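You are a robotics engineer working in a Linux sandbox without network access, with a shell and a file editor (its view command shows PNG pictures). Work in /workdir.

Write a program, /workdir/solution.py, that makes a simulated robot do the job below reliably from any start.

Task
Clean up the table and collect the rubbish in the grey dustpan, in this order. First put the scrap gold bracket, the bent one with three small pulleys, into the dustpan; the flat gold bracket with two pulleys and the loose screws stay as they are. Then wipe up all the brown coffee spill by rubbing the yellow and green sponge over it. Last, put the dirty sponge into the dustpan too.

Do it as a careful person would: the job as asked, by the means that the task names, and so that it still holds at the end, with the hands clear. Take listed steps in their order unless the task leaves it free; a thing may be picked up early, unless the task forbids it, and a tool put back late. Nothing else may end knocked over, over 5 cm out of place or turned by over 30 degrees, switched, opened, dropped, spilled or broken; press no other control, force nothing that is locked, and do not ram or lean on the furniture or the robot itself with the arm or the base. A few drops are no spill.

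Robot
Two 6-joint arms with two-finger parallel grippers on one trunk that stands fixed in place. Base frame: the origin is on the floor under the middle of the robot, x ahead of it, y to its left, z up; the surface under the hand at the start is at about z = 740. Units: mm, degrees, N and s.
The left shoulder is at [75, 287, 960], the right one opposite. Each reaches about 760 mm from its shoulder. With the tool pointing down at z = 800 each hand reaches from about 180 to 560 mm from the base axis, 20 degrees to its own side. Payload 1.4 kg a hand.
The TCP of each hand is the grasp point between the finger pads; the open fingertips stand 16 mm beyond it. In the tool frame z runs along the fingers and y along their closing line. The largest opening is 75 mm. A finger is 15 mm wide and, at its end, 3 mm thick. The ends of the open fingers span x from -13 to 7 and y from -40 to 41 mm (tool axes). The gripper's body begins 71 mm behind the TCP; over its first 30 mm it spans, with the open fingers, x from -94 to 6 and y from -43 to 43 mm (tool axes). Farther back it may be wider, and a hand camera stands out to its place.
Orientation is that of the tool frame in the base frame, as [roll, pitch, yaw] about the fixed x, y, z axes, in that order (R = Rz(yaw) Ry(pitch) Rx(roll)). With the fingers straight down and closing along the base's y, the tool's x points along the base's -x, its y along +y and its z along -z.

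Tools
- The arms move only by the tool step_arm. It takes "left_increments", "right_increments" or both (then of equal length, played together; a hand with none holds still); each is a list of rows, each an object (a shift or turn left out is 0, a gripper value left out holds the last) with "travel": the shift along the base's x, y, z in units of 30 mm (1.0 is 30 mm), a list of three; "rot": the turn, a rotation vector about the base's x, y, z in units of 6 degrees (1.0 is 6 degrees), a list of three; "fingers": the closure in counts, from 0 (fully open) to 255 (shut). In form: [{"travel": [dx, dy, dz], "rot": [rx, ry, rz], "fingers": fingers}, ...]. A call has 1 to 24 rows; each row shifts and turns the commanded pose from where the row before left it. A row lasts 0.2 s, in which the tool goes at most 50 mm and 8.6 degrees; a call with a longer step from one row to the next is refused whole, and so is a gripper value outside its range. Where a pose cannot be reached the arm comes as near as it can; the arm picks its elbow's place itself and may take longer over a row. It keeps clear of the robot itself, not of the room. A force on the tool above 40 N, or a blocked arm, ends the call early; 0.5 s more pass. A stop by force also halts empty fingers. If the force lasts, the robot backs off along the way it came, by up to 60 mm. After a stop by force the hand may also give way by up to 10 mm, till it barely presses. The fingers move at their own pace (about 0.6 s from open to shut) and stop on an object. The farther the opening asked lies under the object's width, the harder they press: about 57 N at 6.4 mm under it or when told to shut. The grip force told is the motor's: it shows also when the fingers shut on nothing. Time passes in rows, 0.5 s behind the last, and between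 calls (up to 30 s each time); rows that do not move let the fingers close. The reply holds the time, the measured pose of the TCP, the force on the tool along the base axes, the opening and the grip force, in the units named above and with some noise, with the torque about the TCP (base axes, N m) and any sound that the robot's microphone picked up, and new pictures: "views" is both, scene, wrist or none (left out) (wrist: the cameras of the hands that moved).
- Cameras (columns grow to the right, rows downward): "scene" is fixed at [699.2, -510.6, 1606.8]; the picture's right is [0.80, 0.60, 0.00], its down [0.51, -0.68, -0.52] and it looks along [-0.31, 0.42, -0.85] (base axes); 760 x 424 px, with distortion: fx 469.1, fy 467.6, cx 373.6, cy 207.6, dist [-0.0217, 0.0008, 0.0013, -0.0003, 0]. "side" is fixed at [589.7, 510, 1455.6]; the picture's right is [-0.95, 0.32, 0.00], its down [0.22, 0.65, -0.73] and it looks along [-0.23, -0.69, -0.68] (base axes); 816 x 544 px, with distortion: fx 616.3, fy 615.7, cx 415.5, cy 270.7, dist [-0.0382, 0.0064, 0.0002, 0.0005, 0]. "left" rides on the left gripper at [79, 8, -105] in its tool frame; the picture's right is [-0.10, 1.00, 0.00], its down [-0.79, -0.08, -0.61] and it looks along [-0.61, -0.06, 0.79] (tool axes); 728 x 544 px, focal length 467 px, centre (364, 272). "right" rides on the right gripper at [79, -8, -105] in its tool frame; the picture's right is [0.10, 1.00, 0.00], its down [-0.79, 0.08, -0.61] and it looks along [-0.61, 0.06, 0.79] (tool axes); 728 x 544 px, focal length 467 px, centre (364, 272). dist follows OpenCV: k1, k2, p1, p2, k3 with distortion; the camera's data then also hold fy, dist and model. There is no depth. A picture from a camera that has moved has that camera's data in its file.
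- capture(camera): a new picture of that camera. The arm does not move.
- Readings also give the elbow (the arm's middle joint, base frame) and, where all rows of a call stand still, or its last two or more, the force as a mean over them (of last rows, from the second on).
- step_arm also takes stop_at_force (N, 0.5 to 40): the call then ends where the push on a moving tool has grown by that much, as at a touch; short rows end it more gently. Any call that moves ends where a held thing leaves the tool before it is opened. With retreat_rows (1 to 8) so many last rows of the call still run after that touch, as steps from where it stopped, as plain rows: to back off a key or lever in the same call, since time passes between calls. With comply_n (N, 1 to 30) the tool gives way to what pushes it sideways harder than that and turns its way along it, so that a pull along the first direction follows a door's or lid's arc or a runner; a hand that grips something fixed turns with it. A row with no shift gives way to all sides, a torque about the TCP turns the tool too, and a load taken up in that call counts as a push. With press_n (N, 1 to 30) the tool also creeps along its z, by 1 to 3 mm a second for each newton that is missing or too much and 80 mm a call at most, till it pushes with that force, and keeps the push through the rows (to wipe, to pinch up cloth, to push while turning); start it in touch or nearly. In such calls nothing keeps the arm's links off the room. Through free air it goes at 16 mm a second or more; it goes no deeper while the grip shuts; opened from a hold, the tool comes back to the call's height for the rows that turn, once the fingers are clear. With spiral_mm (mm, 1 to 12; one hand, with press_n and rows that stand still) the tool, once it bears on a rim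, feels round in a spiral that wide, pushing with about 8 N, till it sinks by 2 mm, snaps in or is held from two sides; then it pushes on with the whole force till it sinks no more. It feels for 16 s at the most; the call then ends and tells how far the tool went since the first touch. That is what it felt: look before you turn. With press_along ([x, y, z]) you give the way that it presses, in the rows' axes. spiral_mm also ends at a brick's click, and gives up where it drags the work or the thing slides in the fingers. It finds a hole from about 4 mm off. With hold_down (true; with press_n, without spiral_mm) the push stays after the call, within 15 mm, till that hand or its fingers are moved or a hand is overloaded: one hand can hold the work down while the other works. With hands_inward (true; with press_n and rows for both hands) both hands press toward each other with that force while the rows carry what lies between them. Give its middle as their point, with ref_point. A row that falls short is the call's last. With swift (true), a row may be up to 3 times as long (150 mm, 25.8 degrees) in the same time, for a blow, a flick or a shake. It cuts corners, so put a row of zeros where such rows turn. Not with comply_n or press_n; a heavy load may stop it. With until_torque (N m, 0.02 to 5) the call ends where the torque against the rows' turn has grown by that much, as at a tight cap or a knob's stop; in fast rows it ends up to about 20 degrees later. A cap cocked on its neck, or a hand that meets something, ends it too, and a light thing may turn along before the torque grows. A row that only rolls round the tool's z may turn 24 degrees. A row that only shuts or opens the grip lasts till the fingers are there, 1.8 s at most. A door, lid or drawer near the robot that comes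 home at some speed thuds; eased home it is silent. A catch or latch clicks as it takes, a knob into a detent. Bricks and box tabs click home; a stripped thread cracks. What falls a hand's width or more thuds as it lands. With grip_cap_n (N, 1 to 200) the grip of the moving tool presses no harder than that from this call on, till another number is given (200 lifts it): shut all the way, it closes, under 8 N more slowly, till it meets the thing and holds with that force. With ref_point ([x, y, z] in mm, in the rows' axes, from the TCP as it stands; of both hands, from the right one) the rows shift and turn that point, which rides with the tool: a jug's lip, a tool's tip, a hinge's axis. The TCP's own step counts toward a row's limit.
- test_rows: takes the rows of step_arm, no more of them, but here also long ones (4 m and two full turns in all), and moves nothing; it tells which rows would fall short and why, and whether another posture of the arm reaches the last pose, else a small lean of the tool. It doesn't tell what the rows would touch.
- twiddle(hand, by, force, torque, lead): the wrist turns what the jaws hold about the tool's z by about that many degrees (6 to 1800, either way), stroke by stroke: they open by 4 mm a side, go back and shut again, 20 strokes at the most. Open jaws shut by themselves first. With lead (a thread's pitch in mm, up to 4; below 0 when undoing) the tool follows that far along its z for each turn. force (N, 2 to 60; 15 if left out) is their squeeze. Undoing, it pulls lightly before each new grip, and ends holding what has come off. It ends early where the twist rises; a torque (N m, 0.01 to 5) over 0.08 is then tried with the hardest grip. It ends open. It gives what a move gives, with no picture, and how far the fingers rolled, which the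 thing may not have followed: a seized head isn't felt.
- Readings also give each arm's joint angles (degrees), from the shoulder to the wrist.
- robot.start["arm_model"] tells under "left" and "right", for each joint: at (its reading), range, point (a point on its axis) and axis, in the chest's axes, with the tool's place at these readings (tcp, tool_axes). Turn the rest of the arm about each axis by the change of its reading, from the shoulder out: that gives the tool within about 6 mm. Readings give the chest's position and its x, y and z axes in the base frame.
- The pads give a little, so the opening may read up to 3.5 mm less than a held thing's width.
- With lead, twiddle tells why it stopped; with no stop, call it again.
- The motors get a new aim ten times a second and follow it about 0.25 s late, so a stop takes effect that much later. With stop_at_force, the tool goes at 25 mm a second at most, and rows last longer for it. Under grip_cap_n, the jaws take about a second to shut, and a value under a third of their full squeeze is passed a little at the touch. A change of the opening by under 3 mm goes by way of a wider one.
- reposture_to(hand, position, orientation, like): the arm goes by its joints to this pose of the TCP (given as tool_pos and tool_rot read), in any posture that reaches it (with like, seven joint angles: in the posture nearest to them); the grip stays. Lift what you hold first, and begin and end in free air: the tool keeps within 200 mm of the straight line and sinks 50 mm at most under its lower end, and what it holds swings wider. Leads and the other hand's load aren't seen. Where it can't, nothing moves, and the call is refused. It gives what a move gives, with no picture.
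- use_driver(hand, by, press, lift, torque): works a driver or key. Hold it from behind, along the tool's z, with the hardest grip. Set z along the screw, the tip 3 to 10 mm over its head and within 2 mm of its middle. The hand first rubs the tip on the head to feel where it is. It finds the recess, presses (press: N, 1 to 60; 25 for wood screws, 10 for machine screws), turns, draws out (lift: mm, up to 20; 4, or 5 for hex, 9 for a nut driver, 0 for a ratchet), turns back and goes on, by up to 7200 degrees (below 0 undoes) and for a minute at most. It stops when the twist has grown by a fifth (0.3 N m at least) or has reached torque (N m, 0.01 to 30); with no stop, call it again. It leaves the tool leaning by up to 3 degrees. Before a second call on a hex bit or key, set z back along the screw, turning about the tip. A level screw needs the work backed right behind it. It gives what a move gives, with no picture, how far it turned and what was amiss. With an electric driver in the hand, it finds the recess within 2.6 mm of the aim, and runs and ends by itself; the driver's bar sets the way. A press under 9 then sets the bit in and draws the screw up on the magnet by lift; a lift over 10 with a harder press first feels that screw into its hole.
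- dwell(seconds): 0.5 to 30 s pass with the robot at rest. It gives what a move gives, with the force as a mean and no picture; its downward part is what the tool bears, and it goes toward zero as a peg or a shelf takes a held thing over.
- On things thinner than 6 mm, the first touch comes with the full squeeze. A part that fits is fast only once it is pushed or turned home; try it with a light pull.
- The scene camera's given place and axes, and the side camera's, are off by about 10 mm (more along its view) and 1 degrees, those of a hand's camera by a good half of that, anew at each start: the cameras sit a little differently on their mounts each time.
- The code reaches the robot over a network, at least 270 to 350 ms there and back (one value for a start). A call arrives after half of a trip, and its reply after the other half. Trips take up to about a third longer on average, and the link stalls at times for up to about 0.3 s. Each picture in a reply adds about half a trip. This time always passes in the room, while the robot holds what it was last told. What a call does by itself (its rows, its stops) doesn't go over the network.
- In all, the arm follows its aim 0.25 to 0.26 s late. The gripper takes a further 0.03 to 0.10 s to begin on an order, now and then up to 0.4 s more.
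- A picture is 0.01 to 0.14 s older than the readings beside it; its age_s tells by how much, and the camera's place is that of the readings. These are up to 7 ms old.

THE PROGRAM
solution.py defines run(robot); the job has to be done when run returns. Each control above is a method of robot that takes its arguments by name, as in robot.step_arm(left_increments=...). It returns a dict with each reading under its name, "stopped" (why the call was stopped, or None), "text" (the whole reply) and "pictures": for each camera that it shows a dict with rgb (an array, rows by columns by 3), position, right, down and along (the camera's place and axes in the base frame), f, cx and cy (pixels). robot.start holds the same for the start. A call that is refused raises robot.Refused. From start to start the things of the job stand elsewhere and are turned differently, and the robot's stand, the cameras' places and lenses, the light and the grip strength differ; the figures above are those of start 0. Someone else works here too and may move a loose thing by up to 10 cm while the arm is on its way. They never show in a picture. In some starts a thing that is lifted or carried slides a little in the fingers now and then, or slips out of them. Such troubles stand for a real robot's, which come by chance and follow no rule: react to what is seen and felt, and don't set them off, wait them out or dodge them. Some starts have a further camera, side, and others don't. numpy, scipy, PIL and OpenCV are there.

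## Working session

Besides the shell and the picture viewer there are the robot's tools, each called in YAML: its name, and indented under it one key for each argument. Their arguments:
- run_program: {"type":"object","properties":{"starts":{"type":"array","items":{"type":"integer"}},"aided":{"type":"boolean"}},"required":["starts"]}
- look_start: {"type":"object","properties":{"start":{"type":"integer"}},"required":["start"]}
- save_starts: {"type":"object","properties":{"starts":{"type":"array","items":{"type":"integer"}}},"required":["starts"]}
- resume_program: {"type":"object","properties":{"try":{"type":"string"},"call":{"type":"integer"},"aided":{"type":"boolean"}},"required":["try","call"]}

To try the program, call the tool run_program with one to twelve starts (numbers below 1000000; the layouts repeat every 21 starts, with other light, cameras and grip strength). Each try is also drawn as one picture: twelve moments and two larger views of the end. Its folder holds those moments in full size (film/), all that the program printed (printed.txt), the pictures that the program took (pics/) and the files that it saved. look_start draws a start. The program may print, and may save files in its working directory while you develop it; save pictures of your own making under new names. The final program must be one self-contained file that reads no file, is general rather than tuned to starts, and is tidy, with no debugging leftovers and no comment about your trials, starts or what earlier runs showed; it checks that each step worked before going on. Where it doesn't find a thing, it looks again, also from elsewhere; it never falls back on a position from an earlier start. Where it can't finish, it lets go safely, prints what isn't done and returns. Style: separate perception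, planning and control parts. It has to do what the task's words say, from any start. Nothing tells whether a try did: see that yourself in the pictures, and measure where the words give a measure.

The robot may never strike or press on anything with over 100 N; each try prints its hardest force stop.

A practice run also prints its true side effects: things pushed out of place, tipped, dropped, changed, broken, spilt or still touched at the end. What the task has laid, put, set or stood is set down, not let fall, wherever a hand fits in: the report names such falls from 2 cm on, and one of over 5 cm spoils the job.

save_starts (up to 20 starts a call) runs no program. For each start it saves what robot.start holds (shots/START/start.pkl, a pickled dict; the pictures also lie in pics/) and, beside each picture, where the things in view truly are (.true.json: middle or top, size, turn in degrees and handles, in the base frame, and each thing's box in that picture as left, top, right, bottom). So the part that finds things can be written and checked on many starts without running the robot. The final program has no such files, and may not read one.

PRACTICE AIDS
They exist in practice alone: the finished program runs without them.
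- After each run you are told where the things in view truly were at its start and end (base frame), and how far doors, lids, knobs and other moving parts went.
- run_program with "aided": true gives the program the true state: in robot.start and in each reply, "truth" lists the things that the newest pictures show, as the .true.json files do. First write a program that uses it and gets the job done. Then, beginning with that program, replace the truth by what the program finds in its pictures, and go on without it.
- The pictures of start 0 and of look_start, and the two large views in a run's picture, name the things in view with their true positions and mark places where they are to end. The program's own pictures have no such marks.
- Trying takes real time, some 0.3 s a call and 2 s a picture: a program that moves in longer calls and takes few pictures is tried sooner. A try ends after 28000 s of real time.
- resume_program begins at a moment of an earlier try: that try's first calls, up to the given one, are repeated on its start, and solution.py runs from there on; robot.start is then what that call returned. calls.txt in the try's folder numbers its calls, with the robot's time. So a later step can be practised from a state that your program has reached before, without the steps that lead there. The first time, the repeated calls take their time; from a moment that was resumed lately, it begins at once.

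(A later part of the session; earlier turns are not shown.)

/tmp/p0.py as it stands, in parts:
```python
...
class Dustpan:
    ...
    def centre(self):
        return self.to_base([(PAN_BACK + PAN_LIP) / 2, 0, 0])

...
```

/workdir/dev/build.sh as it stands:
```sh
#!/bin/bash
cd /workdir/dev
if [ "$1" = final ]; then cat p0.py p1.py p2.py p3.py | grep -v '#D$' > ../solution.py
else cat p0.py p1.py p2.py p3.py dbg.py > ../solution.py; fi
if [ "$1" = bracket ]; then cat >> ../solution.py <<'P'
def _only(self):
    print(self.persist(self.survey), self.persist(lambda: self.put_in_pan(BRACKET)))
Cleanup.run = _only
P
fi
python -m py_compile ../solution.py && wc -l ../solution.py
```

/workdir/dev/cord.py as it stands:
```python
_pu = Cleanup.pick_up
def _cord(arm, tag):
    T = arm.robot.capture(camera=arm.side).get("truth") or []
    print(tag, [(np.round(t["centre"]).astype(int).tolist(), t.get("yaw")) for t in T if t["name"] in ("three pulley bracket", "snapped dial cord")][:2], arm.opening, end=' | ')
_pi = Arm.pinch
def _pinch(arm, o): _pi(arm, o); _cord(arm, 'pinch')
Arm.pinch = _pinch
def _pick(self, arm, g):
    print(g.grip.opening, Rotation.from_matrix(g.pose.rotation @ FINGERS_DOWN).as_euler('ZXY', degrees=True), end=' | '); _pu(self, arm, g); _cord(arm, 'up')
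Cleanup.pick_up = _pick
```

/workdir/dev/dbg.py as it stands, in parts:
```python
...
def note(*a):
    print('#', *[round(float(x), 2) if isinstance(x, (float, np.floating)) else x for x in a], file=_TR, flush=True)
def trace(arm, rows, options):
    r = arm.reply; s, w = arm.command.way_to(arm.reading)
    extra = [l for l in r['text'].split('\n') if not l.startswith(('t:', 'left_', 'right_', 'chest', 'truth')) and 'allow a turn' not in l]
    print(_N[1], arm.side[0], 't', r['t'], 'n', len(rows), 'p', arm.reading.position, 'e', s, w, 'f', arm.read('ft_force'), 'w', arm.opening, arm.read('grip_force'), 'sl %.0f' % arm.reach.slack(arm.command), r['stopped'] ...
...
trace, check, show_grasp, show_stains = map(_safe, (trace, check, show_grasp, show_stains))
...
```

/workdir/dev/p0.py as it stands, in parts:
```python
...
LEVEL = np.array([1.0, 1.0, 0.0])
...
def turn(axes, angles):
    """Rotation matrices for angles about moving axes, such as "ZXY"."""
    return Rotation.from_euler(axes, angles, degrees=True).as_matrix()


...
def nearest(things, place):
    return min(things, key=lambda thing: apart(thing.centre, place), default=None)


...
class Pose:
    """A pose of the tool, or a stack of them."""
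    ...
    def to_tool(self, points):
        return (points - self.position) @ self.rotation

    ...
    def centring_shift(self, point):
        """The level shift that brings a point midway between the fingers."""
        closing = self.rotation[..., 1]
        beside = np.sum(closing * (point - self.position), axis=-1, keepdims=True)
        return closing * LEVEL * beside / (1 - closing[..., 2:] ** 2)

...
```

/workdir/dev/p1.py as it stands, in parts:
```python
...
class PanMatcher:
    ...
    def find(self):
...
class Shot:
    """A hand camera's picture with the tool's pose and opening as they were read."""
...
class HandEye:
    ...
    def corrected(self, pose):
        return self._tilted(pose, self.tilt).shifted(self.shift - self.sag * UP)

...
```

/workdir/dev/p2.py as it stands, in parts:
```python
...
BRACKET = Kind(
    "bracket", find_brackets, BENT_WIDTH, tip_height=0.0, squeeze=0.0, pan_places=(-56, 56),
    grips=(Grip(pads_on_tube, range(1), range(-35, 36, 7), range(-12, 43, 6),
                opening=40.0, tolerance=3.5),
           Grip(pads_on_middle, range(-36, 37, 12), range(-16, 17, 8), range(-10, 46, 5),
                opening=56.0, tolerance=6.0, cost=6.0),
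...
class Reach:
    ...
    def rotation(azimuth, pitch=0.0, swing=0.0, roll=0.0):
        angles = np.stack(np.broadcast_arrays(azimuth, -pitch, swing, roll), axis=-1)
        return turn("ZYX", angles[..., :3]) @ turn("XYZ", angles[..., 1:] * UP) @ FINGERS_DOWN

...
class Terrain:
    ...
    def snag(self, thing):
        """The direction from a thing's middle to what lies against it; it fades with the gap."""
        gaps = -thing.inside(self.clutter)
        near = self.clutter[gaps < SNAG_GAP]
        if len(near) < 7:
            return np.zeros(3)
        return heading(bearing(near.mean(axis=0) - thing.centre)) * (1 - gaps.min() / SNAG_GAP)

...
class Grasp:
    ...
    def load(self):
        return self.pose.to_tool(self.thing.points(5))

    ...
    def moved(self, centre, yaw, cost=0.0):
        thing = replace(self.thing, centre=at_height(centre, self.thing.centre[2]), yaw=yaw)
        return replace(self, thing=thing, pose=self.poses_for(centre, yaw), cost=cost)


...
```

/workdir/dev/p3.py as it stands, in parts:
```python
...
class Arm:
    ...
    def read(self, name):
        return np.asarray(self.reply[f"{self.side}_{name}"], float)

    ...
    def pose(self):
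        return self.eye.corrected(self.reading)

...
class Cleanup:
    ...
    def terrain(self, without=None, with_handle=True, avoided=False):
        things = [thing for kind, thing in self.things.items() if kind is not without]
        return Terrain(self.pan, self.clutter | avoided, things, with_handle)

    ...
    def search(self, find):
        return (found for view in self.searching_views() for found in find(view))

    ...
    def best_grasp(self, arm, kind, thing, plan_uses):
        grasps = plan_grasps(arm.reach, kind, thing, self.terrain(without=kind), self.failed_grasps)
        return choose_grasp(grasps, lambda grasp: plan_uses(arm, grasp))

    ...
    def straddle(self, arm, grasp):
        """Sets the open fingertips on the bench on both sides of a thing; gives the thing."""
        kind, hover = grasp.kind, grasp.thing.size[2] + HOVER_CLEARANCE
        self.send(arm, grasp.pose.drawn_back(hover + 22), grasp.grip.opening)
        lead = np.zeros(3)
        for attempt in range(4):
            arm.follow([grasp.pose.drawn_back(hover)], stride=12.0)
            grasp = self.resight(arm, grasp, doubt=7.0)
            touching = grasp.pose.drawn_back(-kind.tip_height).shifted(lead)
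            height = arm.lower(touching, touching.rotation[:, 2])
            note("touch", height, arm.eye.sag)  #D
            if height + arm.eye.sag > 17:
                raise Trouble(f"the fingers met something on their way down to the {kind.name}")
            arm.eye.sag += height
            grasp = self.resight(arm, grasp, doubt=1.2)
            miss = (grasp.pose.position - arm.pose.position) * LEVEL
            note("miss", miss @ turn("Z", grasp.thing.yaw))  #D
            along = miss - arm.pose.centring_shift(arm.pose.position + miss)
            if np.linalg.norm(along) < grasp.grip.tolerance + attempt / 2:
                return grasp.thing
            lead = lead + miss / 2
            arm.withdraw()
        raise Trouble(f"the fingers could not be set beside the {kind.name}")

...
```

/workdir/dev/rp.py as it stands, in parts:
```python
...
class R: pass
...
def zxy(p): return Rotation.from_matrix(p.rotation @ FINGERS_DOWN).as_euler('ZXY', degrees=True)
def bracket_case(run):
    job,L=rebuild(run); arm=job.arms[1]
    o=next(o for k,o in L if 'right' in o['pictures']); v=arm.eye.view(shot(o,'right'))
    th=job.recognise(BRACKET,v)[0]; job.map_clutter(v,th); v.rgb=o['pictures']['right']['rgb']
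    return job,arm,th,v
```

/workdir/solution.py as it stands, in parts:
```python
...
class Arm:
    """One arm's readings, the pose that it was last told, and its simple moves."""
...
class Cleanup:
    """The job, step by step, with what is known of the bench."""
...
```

```bash
cd /workdir/runs; for r in 060_*; do echo "$r :: $(grep '# miss' $r/trace.txt | tr '\n' ' ') :: $(head -c 300 $r/printed.txt | tr '\n' ' ')"; done; grep -n -A22 "plan right bracket open 56.0 cost 5" 060_start20042/trace.txt | cut -c1-170 | head -60;  grep -n -B8 -A4 "# miss" 060_start20042/trace.txt | tail -13 | cut -c1-170; grep -n "BRACKET_\|BENT_\|PAD_" ../dev/p0.py; grep -n "def pad_depth" -A8 ../dev/p0.py; grep -n "^class Thing" -A48 ../dev/p0.py ../dev/p1.py | cut -d- -f3-
```

```text
060_start113 :: # miss [-0.3  0.6  0. ]  :: 56.0 [-26.1  16.  -45. ] | pinch [([676, -115, 753], -42.0), ([646, -48, 752], None)] 29.7 | up [([667, -118, 794], -42.0), ([646, -48, 750], None)] 29.1 | None None 
060_start20000 :: # miss [-0.4  3.7  0. ]  :: 56.0 [-26.5  16.  -40. ] | pinch [([677, -116, 753], -42.0), ([646, -48, 752], None)] 29.8 | up [([668, -119, 793], -42.0), ([645, -50, 750], None)] 29.0 | None None 
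060_start20021 :: # miss [1.6 0.3 0. ]  :: 56.0 [-37.7  16.  -45. ] | pinch [([683, -114, 753], -6.0), ([647, -47, 750], None)] 24.7 | up [([673, -119, 795], -5.0), ([647, -47, 750], None)] 23.6 | None None 
060_start20042 :: # miss [4.3 4.7 0. ] # miss [ 0.5 -0.2  0. ]  :: 56.0 [-26.1  16.  -45. ] | pinch [([677, -114, 753], -43.0), ([645, -48, 752], None)] 29.5 | up [([669, -117, 792], -43.0), ([645, -48, 750], None)] 29.1 | None None 
060_start20063 :: # miss [-3.1 -3.4  0. ]  :: 56.0 [-25.4  16.  -45. ] | pinch [([676, -114, 753], -41.0), ([700, -50, 750], None)] 29.7 | up [([666, -119, 792], -41.0), ([645, -50, 750], None)] 29.2 | None None 
060_start20084 :: # miss [1.7 2.  0. ]  :: 56.0 [-26.2  16.  -45. ] | pinch [([676, -115, 753], -43.0), ([646, -47, 752], None)] 30.0 | up [([666, -118, 793], -43.0), ([646, -48, 750], None)] 29.0 | None None 
060_start20105 :: # miss [-2.  -2.5  0. ]  :: 56.0 [-26.2  16.  -45. ] | pinch [([677, -114, 753], -42.0), ([699, -51, 750], None)] 29.9 | up [([667, -118, 794], -42.0), ([645, -48, 750], None)] 29.2 | None None 
060_start20126 :: # miss [2.5 1.  0. ]  :: 56.0 [-25.9  16.  -45. ] | pinch [([677, -114, 753], -43.0), ([646, -48, 753], None)] 29.7 | up [([667, -118, 794], -42.0), ([645, -48, 750], None)] 29.3 | None None 
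52:# plan right bracket open 56.0 cost 50.78 at [ 677.8 -115.4  764.2] posture [ 20.2  42.8 -22.1 -44.2] zxy [-26.1  16.  -45. ] thing yaw -62.15 slack 33.68
53-31 r t 64.5 n 18 p [593.4 -94.1 825.2] e [-2.8  1.3 -8.7] [-0.3  1.   0.6] f [ 7.5  5.1 -3. ] w 56.1 0.2 sl 97  
54-32 r t 65.9 n 3 p [615.2 -99.5 813.8] e [-4.4  0.4  1.9] [-0.1  0.1 -0. ] f [-7.  -1.3  1.9] w 56.1 0.1 sl 81  
55-33 r t 67.0 n 1 p [615.3 -99.5 814. ] e [-4.3  0.4  2.1] [-0.1  0.1 -0.1] f [-6.1 -2.1  1.3] w 56.1 0.0 sl 81  
56-# check bracket servo (array([ 686.6, -118.9,  753.8]), -62, array([58.6, 32.2, 27. ]), True) err [ 9.6 -6.9  0.8] yaw -18
57-# offset [ 2.4 -3.8  0.3] -0.12
58-34 r t 68.8 n 3 p [ 631.2 -103.5  806.6] e [-2.   0.9  4.5] [ 0.1 -0.4 -0.1] f [-9.9 -4.3  2.8] w 56.1 0.0 sl 72  
59-35 r t 70.0 n 2 p [ 635.8 -105.8  797.9] e [-3.9  1.1  4. ] [ 0.  -0.1 -0.1] f [-3.6  0.8  1. ] w 56.1 0.1 sl 68  
60-36 r t 71.2 n 2 p [ 645.8 -107.6  792.3] e [-1.7  1.1  5. ] [ 0.2 -0.5 -0.2] f [-6.6 -1.5  1. ] w 56.1 0.0 sl 62  
61-37 r t 72.3 n 1 p [ 649.4 -108.8  786.1] e [-2.5  1.1  4.8] [ 0.2 -0.5 -0.1] f [-8.  -3.4  1.8] w 56.1 0.0 sl 58  
62-38 r t 73.5 n 2 p [ 657.6 -110.6  780.3] e [-0.8  0.6  5. ] [ 0.3 -0.7 -0.1] f [-7.7 -2.6  2.1] w 56.1 0.1 sl 53  
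63-39 r t 74.5 n 1 p [ 661.7 -110.7  774.4] e [-0.9  1.1  5.1] [ 0.3 -0.7 -0.1] f [-10.3  -3.2   1.1] w 56.1 0.0 sl 50  
64-40 r t 75.7 n 1 p [ 660.4 -111.1  768.5] e [-2.2  0.7  5.2] [ 0.1 -0.3 -0.1] f [-7.9 -2.1  1.3] w 56.1 0.0 sl 50  
65-41 r t 76.7 n 1 p [ 660.9 -111.2  768. ] e [-1.7  0.6 10.7] [ 0.1 -0.4 -0. ] f [-8.7 -2.9  3.8] w 56.1 0.3 sl 49  
66-42 r t 77.8 n 1 p [ 662.1 -110.6  767.8] e [-0.5  1.2 16.5] [ 0.1 -0.6  0. ] f [-10.9  -4.1   7. ] w 56.1 0.8 sl 49  
67-43 r t 78.8 n 1 p [ 662.8 -109.9  769.3] e [0.2 1.9 9.7] [ 0.2 -0.7  0.1] f [-7.4 -2.4  1.2] w 56.1 0.1 sl 50  
68-# touch 2.6 0.26
69-44 r t 79.8 n 1 p [ 662.7 -109.9  769. ] e [0.1 1.9 9.4] [ 0.2 -0.7  0.1] f [-6.6 -1.7  2.5] w 56.1 0.1 sl 50  
70-# check bracket servo (array([ 685. , -117.6,  751.9]), -61, array([58.6, 32.2, 27. ]), True) err [ 8.  -5.6 -1.1] yaw -17
71-# offset [-2.9  1.8 -1.4] 1.0
72-# miss [4.3 4.7 0. ]
73-45 r t 82.8 n 8 p [ 612.2 -104.2  813.4] e [-2.4 -1.5 -8.8] [-0.3  0.9  0.4] f [10.1  4.1 -2.7] w 56.1 0.0 sl 85  
74-46 r t 83.8 n 1 p [ 615.7 -103.4  814.8] e [-3.2 -0.7  1.4] [ 0.1  0.3 -0.2] f [-7.1 -2.6  1.5] w 56.1 0.0 sl 84  
84-54 r t 94.1 n 1 p [ 665.3 -110.5  768.4] e [-1.4  1.   5. ] [ 0.3 -0.3 -0.2] f [-12.3  -3.9   2.5] w 56.1 0.1 sl 46  
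85-55 r t 95.1 n 1 p [ 666.2 -110.6  768.2] e [-0.5  0.9 10.8] [ 0.3 -0.5 -0.2] f [-12.8  -5.    4.9] w 56.1 0.2 sl 46  
86-56 r t 96.1 n 1 p [ 666.8 -110.3  768.1] e [ 0.1  1.2 16.7] [ 0.4 -0.6 -0.2] f [-5.5 -2.   5.9] w 56.1 0.9 sl 46  
87-57 r t 97.2 n 1 p [ 666.8 -110.   768.9] e [0.1 1.5 8.8] [ 0.4 -0.6 -0.2] f [-2.3 -1.1  1.5] w 56.1 0.1 sl 46  
88-# touch 3.81 -0.66
89-58 r t 98.2 n 1 p [ 666.9 -110.   768.7] e [0.2 1.5 8.6] [ 0.4 -0.6 -0.2] f [-3.5 -0.6  1.6] w 56.1 0.1 sl 46  
90-# check bracket servo (array([ 682.9, -116.6,  752.1]), -61, array([58.6, 32.2, 27. ]), True) err [ 5.9 -4.6 -0.9] yaw -17
91-# offset [-6.1  1.3 -1.2] 1.62
92:# miss [ 0.5 -0.2  0. ]
93-59 r t 103.1 n 12 p [ 669.  -110.   764.9] e [ 2.3  1.5 13.4] [ 0.3 -1.  -0.3] f [-2.8 -1.4  4.1] w 29.5 8.8 sl 46  
94-61 r t 105.4 n 4 p [ 668.8 -109.3  764.8] e [ 2.1  2.2 13.3] [ 0.3 -1.  -0.2] f [-4.6 -2.4  2.7] w 29.1 26.3 sl 46  
95-62 r t 107.9 n 8 p [ 660.9 -112.2  805.7] e [ -5.8  -0.7 -17. ] [-0.6  1.3 -0.3] f [-0.6 -0.9 -3.5] w 29.1 26.2 sl 43  
96-63 r t 109.0 n 1 p [ 661.1 -112.5  805.8] e [ -5.6  -1.  -16.9] [-0.5  1.3 -0.2] f [ 0.2 -0.1 -2.9] w 29.1 26.1 sl 43  
27:PAD_MIDDLE = np.array([-4.0, 0.0, 4.0])
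29:PAD_EDGES = np.array([[1, 0, 0, 7.5], [0, 0, 1, 16], [-0.81, 0, 0.585, 19.1]])
37:BRACKET_SIZE = (56.0, 28.0, 27.0)
39:BENT_WIDTH = 21.0
41:BRACKET_BOXES = (((0, 25), (3, 11.5), (0, 13.5)), ((24, 27), (4, 11), (13, 20)),
45:BRACKET_PULLEYS = ((-1, -9, 16), (-21, -5, 4))
48:BRACKET_RESTS = ((0, 0), (0, -90), (8, 167), (10, 54))
192:        return np.min(PAD_EDGES[:, 3] - local @ PAD_EDGES[:, :3].T, axis=-1)
189:    def pad_depth(self, points):
190-        """How far points lie within the outline of the finger pads; negative outside."""
191-        local = (points - self.position[..., None, :]) @ self.rotation
192-        return np.min(PAD_EDGES[:, 3] - local @ PAD_EDGES[:, :3].T, axis=-1)
193-
194-    def tip_rise(self, travel):
195-        """How far the lower fingertip rises while slanted fingers close by that much."""
196-        return np.abs(self.rotation[..., 2:, 1]) * travel / 2 * UP
197-
../dev/p0.py:211:class Thing:
    """An upright box round something seen; yaw is the direction of its length.

    Where more is known of it, shape holds its convex parts in the box's axes.
    """

    centre: np.ndarray
    yaw: float
    size: tuple
    whole: bool = True
    shape: tuple = ()

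    def parts(self):
        axes = turn("Z", self.yaw)
        return [self.centre + part @ axes.T for part in self.shape]

    def points(self, count=2):
        unit = combinations(*[np.linspace(-0.5, 0.5, count)] * 2, [-0.5, 0.5])
        return self.centre + (unit * self.size) @ turn("Z", self.yaw).T

    def inside(self, points):
        """How far places lie within its outline; negative outside."""
        local = (points - self.centre) @ turn("Z", self.yaw)
        return np.min(np.array(self.size[:2]) / 2 - np.abs(local[..., :2]), axis=-1)


@dataclass
class Spill:
    centre: np.ndarray
    outline: np.ndarray
    dirt: np.ndarray  # places that are still to be wiped

    @classmethod
    def around(cls, points):
        outline = flat_hull(points)
        moments = cv2.moments(np.float32(outline[:, :2]))
        middle = np.array([moments["m10"], moments["m01"]]) / moments["m00"]
        return cls(at_height(middle, TABLE_Z), outline, BENCH.points()[BENCH.filled(outline)])

    def surroundings(self, radius):
        return Grid(self.centre[:2] - radius, self.centre[:2] + radius + 0.5, 1.0)


@dataclass
class Dustpan:
    origin: np.ndarray
    yaw: float

    @classmethod
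```

```bash
cd /workdir/dev; ./build.sh bracket; cat >> ../solution.py <<'E'
class _Stop(BaseException): pass
def _pinch(arm, o): raise _Stop()
Arm.pinch = _pinch
_o2 = Cleanup.run
def _only2(self):
    try: _o2(self)
    except _Stop: print('stopped before pinch')
Cleanup.run = _only2
E
```

```text
1920 ../solution.py
```

resume_program:
  try: "080_start197"
  call: 1
  aided: true

```text
start 197: the program ran to its end; ended at 82 s after 47 calls; force stops 0; side effects: dust sponge was laid on the spill, not wiped over it; picture: runs/088_start197/film.png
truly, at the start (base frame, mm): three pulley bracket middle [677.0, -112.0, 753.0], turned -44.0 degrees; dustpan middle [445.0, -232.0, 772.0], turned -90.0 degrees; sponge middle [432.0, 188.0, 756.0]; dial cord pulley middle [620.0, 122.0, 749.0], turned to -0.0 degrees (shut 0.0, open 360.0); 13 mm flat washer middle [623.0, 29.0, 740.0], turned -39.0 degrees; two pulley bracket middle [630.0, 110.0, 746.0], turned -90.0 degrees; dial pointer carriage middle [638.0, 79.0, 747.0], turned -86.0 degrees
truly, at the end (base frame, mm): three pulley bracket middle [677.0, -112.0, 753.0], turned -44.0 degrees; dustpan middle [445.0, -232.0, 772.0], turned -90.0 degrees; sponge middle [432.0, 188.0, 756.0]; dial cord pulley middle [669.0, -116.0, 756.0], turned to 0.0 degrees (shut 0.0, open 360.0); dial cord pulley middle [674.0, -107.0, 747.0], turned to -0.0 degrees (shut 0.0, open 360.0); dial cord pulley middle [663.0, -96.0, 744.0], turned to 1.7 degrees (shut 0.0, open 360.0); 6 mm pan head screw middle [646.0, -59.0, 742.0], turned -157.0 degrees; 8 mm pan head screw middle [692.0, -54.0, 742.0], turned -72.0 degrees; 6 mm pan head screw middle [672.0, -48.0, 742.0], turned 72.0 degrees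; snapped dial cord middle [647.0, -46.0, 751.0]; 6 mm pan head screw middle [668.0, -43.0, 742.0], turned 88.0 degrees; snapped dial cord middle [700.0, -48.0, 748.0]; 5 mm pan head screw middle [660.0, -39.0, 742.0], turned 15.0 degrees; 6 mm pan head screw middle [681.0, -40.0, 742.0], turned 58.0 degrees; 5 mm pan head screw middle [664.0, -34.0, 742.0], turned 73.0 degrees; 5 mm pan head screw middle [636.0, -37.0, 742.0], turned -81.0 degrees
truly, parts that move: dial cord pulley turns from 0 (shut) to 360 (open) degrees: -0 at the start, -0 to -0 on the way, -0 at the end; dial cord pulley turns from 0 (shut) to 360 (open) degrees: -0 at the start, -0 to -0 on the way, -0 at the end; dial cord pulley turns from 0 (shut) to 360 (open) degrees: -0 at the start, -0 to -0 on the way, -0 at the end; dial cord pulley turns from 0 (shut) to 360 (open) degrees: 1.7 at the start, 1.7 to 1.7 on the way, 1.7 at the end; dial cord pulley turns from 0 (shut) to 360 (open) degrees: 0 at the start, 0 to 0 on the way, 0 at the end; parts scale tare button slides from 0 (shut) to 2 (open) mm: -0 at the start, -0 to -0 on the way, -0 at the end; dial cord pulley turns from 0 (shut) to 360 (open) degrees: -0 at the start, -0 to -0 on the way, -0 at the end
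stopped before pinch
```

```bash
cd /workdir/dev; ./build.sh final; r=$(ls -d ../runs/*_start197 | tail -1); grep -A70 "check bracket examine" $r/trace.txt | cut -c1-150; ls $r/*.jpg
```

```text
1806 ../solution.py
# check bracket examine (array([ 674.5, -106.4,  753.5]), -62, array([61.9, 31.9, 27. ]), True) err [-2.5  5.6  0.5] yaw -18
# pan [ 441.7 -230.2  740. ] 270.2 8518 0.78 1.48
# plan right bracket open 56.0 cost 50.62 at [ 669.8 -103.2  764.2] posture [ 21.   42.7 -22.4 -44.5] zxy [-25.8  16.  -45. ] thing yaw -61.76 slack 2
31 r t 65.4 n 9 p [596.6 -87.3 826.8] e [-2.9  0.4 -7.7] [0.3 1.  0. ] f [ 8.7  4.3 -1.1] w 56.1 0.0 sl 83  
32 r t 67.0 n 3 p [620.1 -91.8 816.8] e [-2.8  0.2  4.3] [-0.  -0.1 -0.1] f [-6.9 -2.2  1.1] w 56.1 0.1 sl 67  
33 r t 68.0 n 1 p [620.2 -91.6 817.1] e [-2.7  0.4  4.6] [-0.  -0.2  0. ] f [-5.7 -2.7  0.9] w 56.1 0.1 sl 67  
# check bracket servo (array([ 678.5, -116.3,  750.1]), -62, array([61.9, 31.9, 27. ]), True) err [ 1.5 -4.3 -2.9] yaw -18
# offset [ 3.8 -9.8 -3.3] -0.7
34 r t 70.1 n 3 p [630.7 -98.6 804.3] e [-2.5  1.2  2.8] [-0.1 -0.  -0. ] f [-4.9 -0.5  1.1] w 56.1 0.1 sl 62  
35 r t 71.3 n 2 p [ 640.8 -102.3  797.7] e [-2.2  1.8  4.6] [ 0.1 -0.2 -0. ] f [-6.1 -2.9  1.2] w 56.1 0.0 sl 56  
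36 r t 72.5 n 2 p [ 648.9 -103.5  792.9] e [-0.3  2.9  7. ] [ 0.2 -0.6  0. ] f [-8.8 -3.8  2.2] w 56.1 0.0 sl 51  
37 r t 73.6 n 1 p [ 650.5 -107.9  784.7] e [-1.8  0.5  4.9] [-0. -0. -0.] f [-6.5 -2.4  0.7] w 56.1 0.0 sl 49  
38 r t 75.0 n 2 p [ 661.2 -106.4  781.1] e [1.1 2.1 7.3] [ 0.3 -0.8 -0. ] f [-10.9  -4.3   2.7] w 56.1 0.0 sl 42  
39 r t 76.0 n 1 p [ 664.7 -108.3  775. ] e [1.5 1.9 7.2] [ 0.2 -0.6 -0.1] f [-2.8 -1.5  0.5] w 56.1 0.2 sl 40  
40 r t 77.1 n 1 p [ 664.8 -108.8  768.5] e [-0.1  1.9  6.7] [ 0.1 -0.4 -0.1] f [-6.1 -2.2  1.7] w 56.1 0.1 sl 39  
41 r t 78.1 n 1 p [ 664.8 -108.8  768. ] e [-0.1  1.9 12.2] [ 0.  -0.3 -0.1] f [-8.7 -2.6  4. ] w 56.1 1.0 sl 39  
42 r t 79.2 n 1 p [ 665.  -108.8  767.5] e [ 0.1  1.9 17.7] [ 0.  -0.3 -0. ] f [-6.7 -1.8  7.3] w 56.1 0.0 sl 39  
43 r t 80.2 n 1 p [ 664.9 -108.8  768.3] e [-0.   1.9 10.5] [ 0.  -0.3  0.1] f [-6.  -0.8  2.6] w 56.1 0.1 sl 39  
# touch 5.34 -3.31
44 r t 81.3 n 1 p [ 664.9 -108.6  768.1] e [-0.   2.1 10.3] [ 0.  -0.3  0.1] f [-4.8 -0.5  3.5] w 55.9 0.3 sl 39  
# check bracket servo (array([ 671.6, -112.9,  752.4]), -60, array([61.9, 31.9, 27. ]), True) err [-5.4 -0.9 -0.6] yaw -16
# offset [-7.6  3.6 -0.9] 1.99
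# miss [0.9 3.9 0. ]
../runs/088_start197/d001_bracket_examine.jpg
../runs/088_start197/d002_plan.jpg
../runs/088_start197/d003_bracket_servo.jpg
../runs/088_start197/d004_bracket_servo.jpg
```

```bash
cd /workdir/dev; cat lib.py | head -40; grep -n "^class Shot" -A22 p1.py; cat > h1.py <<'E'
from rp import *
import json
from PIL import Image
job,arm,th,v=bracket_case('088_start197')
g=job.best_grasp(arm,BRACKET,th,job.spots_in_pan)
print(th.centre,th.yaw,g.pose.position,zxy(g.pose),'snag',job.terrain(without=BRACKET).snag(th))
def pic(n):
    j=json.load(open(f'../runs/080_start197/pics/{n}_right.json')); j['rgb']=np.array(Image.open(f'../runs/080_start197/pics/{n}_right.png').convert('RGB')); return j
p=pic('071'); ref=Pose(np.array([673.1,-104.6,768.4]),turn('xyz',np.array([156.7,43.8,138.6])))
A=lambda p:np.array([p['right'],p['down'],p['along']]).T
M=ref.rotation.T@A(p); c=ref.to_tool(np.array(p['position']))
for n,sag in (('041',0),('054',1.5),('058',1.5),('071',1.5)):
    p=pic(n); R=A(p)@M.T; rd=Pose(np.array(p['position'])-R@c,R); arm.eye.sag=sag
    view=arm.eye.view(Shot(p,rd,56.)); seen=nearest(BRACKET.find(view,th),th.centre); pose=arm.eye.corrected(rd)
    gg=g.moved(seen.centre,seen.yaw); miss=(gg.pose.position-pose.position)*LEVEL; ac=pose.centring_shift(pose.position+miss)
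    print(n,rd.position.round(1),seen.centre.round(1),round(seen.yaw,1),'miss',miss.round(1),'across',ac.round(1),'along',(miss-ac).round(1))
E
python h1.py
```

```text
import os
def note(*a):
    if os.environ.get('V'): print('  #',*a)
exec(''.join(open(f'/workdir/dev/p{i}.py').read() for i in range(4)))
from mont import load,mont
import pickle,glob,time
np.set_printoptions(precision=1,suppress=True,linewidth=200)
def loadlog(run):
    L=pickle.load(open(f'/workdir/runs/{run}/log.pkl','rb'))
    for _,o in L:
        for c in o['pictures'].values(): c['rgb']=cv2.imdecode(c['rgb'],1)
    return L
def shot(o,h): return Shot(o['pictures'][h],Pose(np.array(o[h+'_tool_pos']),turn('xyz',o[h+'_tool_rot'])),o[h+'_width'])
406:class Shot:
407-    """A hand camera's picture with the tool's pose and opening as they were read."""
408-
409-    picture: dict
410-    pose: Pose
411-    opening: float
412-
413-
414-class HandEye:
415-    """Corrects an arm's readings for its hand's tilt, shift and sag and its camera's seat."""
416-
417-    def __init__(self, shot, shoulder):
418-        self.mount = shot.pose.to_tool(np.asarray(shot.picture["position"], float))
419-        self.axes = shot.pose.rotation.T @ picture_axes(shot.picture)
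420-        self.shoulder, self.white = shoulder, None
421-        self.tilt, self.shift, self.sag = np.zeros(3), np.zeros(3), 0.0
422-
423-    def _tilted(self, pose, tilt):
424-        """The pose turned about the wrist, by a rotation vector that swings round with the arm."""
425-        wrist = pose.position + pose.rotation @ WRIST
426-        return pose.turned(turn_by(turn("Z", bearing(wrist - self.shoulder)) @ tilt), wrist)
427-
428-    def corrected(self, pose):
[ 674.1 -106.4  753.5] -61.62289660317457 [ 669.3 -103.2  764.2] [-25.6  16.  -45. ] snag [-0.3  0.7  0. ]
041 [620.  -97.  815.3] [ 681.4 -117.   749.2] -63.1 miss [ 59.8 -14.7  -0. ] across [ 4.7 10.3  0. ] along [ 55.2 -25.   -0. ]
054 [ 663.1 -107.4  768.2] [ 671.8 -112.6  753. ] -61.8 miss [ 7.1 -0.2 -0. ] across [1.1 2.5 0. ] along [ 6.  -2.7 -0. ]
058 [623.6 -97.  816.8] [ 674.5 -112.1  749.8] -63.0 miss [49.5 -9.9 -0. ] across [ 5.7 11.6  0. ] along [ 43.8 -21.5  -0. ]
071 [ 673.1 -104.6  768.4] [ 672.5 -113.4  752.7] -60.9 miss [-2.2 -3.8 -0. ] across [-1.9 -3.9 -0. ] along [-0.3  0.1  0. ]
```

```bash
cd /workdir/dev; cat > h2.py <<'E'
import glob,re,numpy as np
np.set_printoptions(precision=1,suppress=True)
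def vec(s): return np.array(re.search(r'\[(.*?)\]',s).group(1).replace(',',' ').split(),float)
def Rz(a): a=np.radians(a); return np.array([[np.cos(a),-np.sin(a)],[np.sin(a),np.cos(a)]])
A=[];first=[]
for f in sorted(glob.glob('../runs/0[2-8]*/trace.txt')):
    seq=[];offs=[];yaw=0;kind=''
    for l in open(f):
        if l.startswith('# plan'): seq=[];offs=[];kind=l.split()[3]+l.split()[5]
        elif l.startswith('# check') and ' servo (' in l: yaw=float(re.search(r'\]\), (-?\d+)',l).group(1))
        elif l.startswith('# offset'): offs.append(vec(l)[:2])
        elif l.startswith('# miss'):
            m=Rz(yaw)@vec(l)[:2]; seq.append(m)
            if len(seq)==1: first.append(m)
            if len(seq)==2 and len(offs)==4:
                alt=seq[1]+offs[1]+offs[2]-seq[0]/2
                A.append((seq[0],seq[1],alt)); print(f[8:-10],kind,*A[-1])
A=np.array(A); print(len(first),np.sqrt(np.mean(np.square(first),0)),len(A),np.sqrt((A**2).sum(2).mean(0)))
E
python h2.py
```

```text
021_start1 bracket40.0 [0.9 4.7] [3.  1.1] [ 2.5 -2.1]
021_start25 bracket56.0 [-8.2 -3.8] [4.3 9. ] [6.9 5. ]
022_start56 bracket56.0 [0.6 7.2] [-7.  -6.3] [-6.2 -9.9]
023_start58 bracket56.0 [15.4  9.2] [-5.8 -3.8] [-14.5  -6.7]
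023_start61 bracket56.0 [2.7 7.2] [-0.7  3.3] [-1.3 -0.2]
024_start61 bracket56.0 [1.9 7. ] [2.5 4.8] [ 0.5 -1. ]
025_start67 bracket56.0 [0.8 6.7] [-3.   0.8] [-3.3 -3.1]
032_start8 bracket40.0 [-2.9  3.1] [0.5 0.6] [1.3 1. ]
044_start29 bracket40.0 [-2.   4.9] [-1.8 -0.5] [-1.9 -0.6]
044_start50 bracket40.0 [-3.4  5.5] [-0.8 -2.3] [ 0.5 -2.5]
045_start66 bracket40.0 [-4.   1.2] [ 1.4 -1. ] [2.9 0.3]
045_start76 bracket40.0 [1.8 3.4] [-4.1  2.9] [-4.  -1.4]
049_start82 bracket56.0 [ 2.2 11.2] [-0.3 -0.7] [ 0.2 -4.6]
051_start95 bracket56.0 [6.9 0.8] [-0.7 -1.7] [-5.1 -1.5]
052_start1000 bracket40.0 [8.5 9.5] [-2.7 -1. ] [-16.5  -2. ]
052_start1001 bracket56.0 [ 3.6 10.8] [-2.2 -5.1] [ -4.3 -10.1]
052_start1006 bracket56.0 [ 7.4 14.9] [-0.9  2.2] [-6.7 -8. ]
055_start103 bracket56.0 [5.4 5.9] [-3.1  0.9] [-6.3 -2.6]
060_start20042 bracket56.0 [ 6.2 -1.5] [ 0.1 -0.5] [-1.7  1.5]
068_start130 bracket40.0 [1.  3.8] [ 2.1 -1.3] [ 0.8 -0.7]
368 [2.7 2.5] 20 [9.  4.5 7.6]
```

```bash
cd /workdir/dev; python - <<'E'
s=open('p3.py').read()
a='''        lead = np.zeros(3)
        for attempt in range(4):
'''
b='''        lead, snag = np.zeros(3), kind.may_cling * self.terrain().snag(grasp.thing)
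        for attempt in range(4):
'''
assert a in s; s=s.replace(a,b)
a='''            along = miss - arm.pose.centring_shift(arm.pose.position + miss)
            if np.linalg.norm(along) < grasp.grip.tolerance + attempt / 2:
                return grasp.thing
'''
b='''            # Closing fingers centre the thing; they must not shove it onto what lies against it.
            shove = -arm.pose.centring_shift(arm.pose.position + miss)
            between_pads = np.linalg.norm(miss + shove) < grasp.grip.tolerance + attempt / 2
            note("shove", shove, snag, shove @ snag, between_pads)  #D
            if between_pads and shove @ snag < 1 + attempt ** 2 / 2:
                return grasp.thing
'''
assert a in s; s=s.replace(a,b)
open('p3.py','w').write(s)
E
cat > h3.py <<'E'
from rp import *
seen=set()
for d in sorted(glob.glob('../runs/0[4-8]*/log.pkl'))[::-1]:
    run=d.split('/')[2]; lay=int(run.split('start')[1])%21
    if lay in seen: continue
    try:
        job,arm,th,v=bracket_case(run); print(lay,run,job.terrain().snag(th).round(2)[:2],end=' | '); seen.add(lay)
    except Exception as e: pass
E
timeout 500 python h3.py; ./build.sh bracket; cat cord.py >> ../solution.py; cat >> ../solution.py <<'E'
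class _Stop(BaseException): pass
def _carry(*a): raise _Stop()
Cleanup.carry = _carry
_o2 = Cleanup.run
def _only2(self):
    try: _o2(self)
    except _Stop: print()
Cleanup.run = _only2
E
sed -i 's/^def _cord(arm, tag):/def _cord(arm, tag):/' ../solution.py
```

```text
8 088_start197 [-0.3  0.7] | 19 077_start145 [0. 0.] | 5 068_start131 [0.1 0.1] | 4 068_start130 [-0.1  0.7] | 3 068_start129 [0.2 0.2] | 2 068_start128 [0.7 0.2] | 1 068_start127 [-0.1 -0.5] | 0 068_start126 [0.  0.5] | 20 068_start125 [0. 0.] | 18 068_start123 [ 0.3 -0.2] | 17 068_start122 [ 0.1 -0.1] | 16 068_start121 [0. 0.] | 15 068_start120 [0. 0.] | 14 067_start77 [0. 0.] | 13 055_start97 [0. 0.] | 12 055_start96 [0. 0.] | 10 054_start20002 [0. 0.] | 11 053_start20003 [0. 0.] | 9 053_start20001 [0.6 0.2] | 7 051_start91 [0. 0.] | 6 051_start90 [0.1 0.5] | 1923 ../solution.py
```

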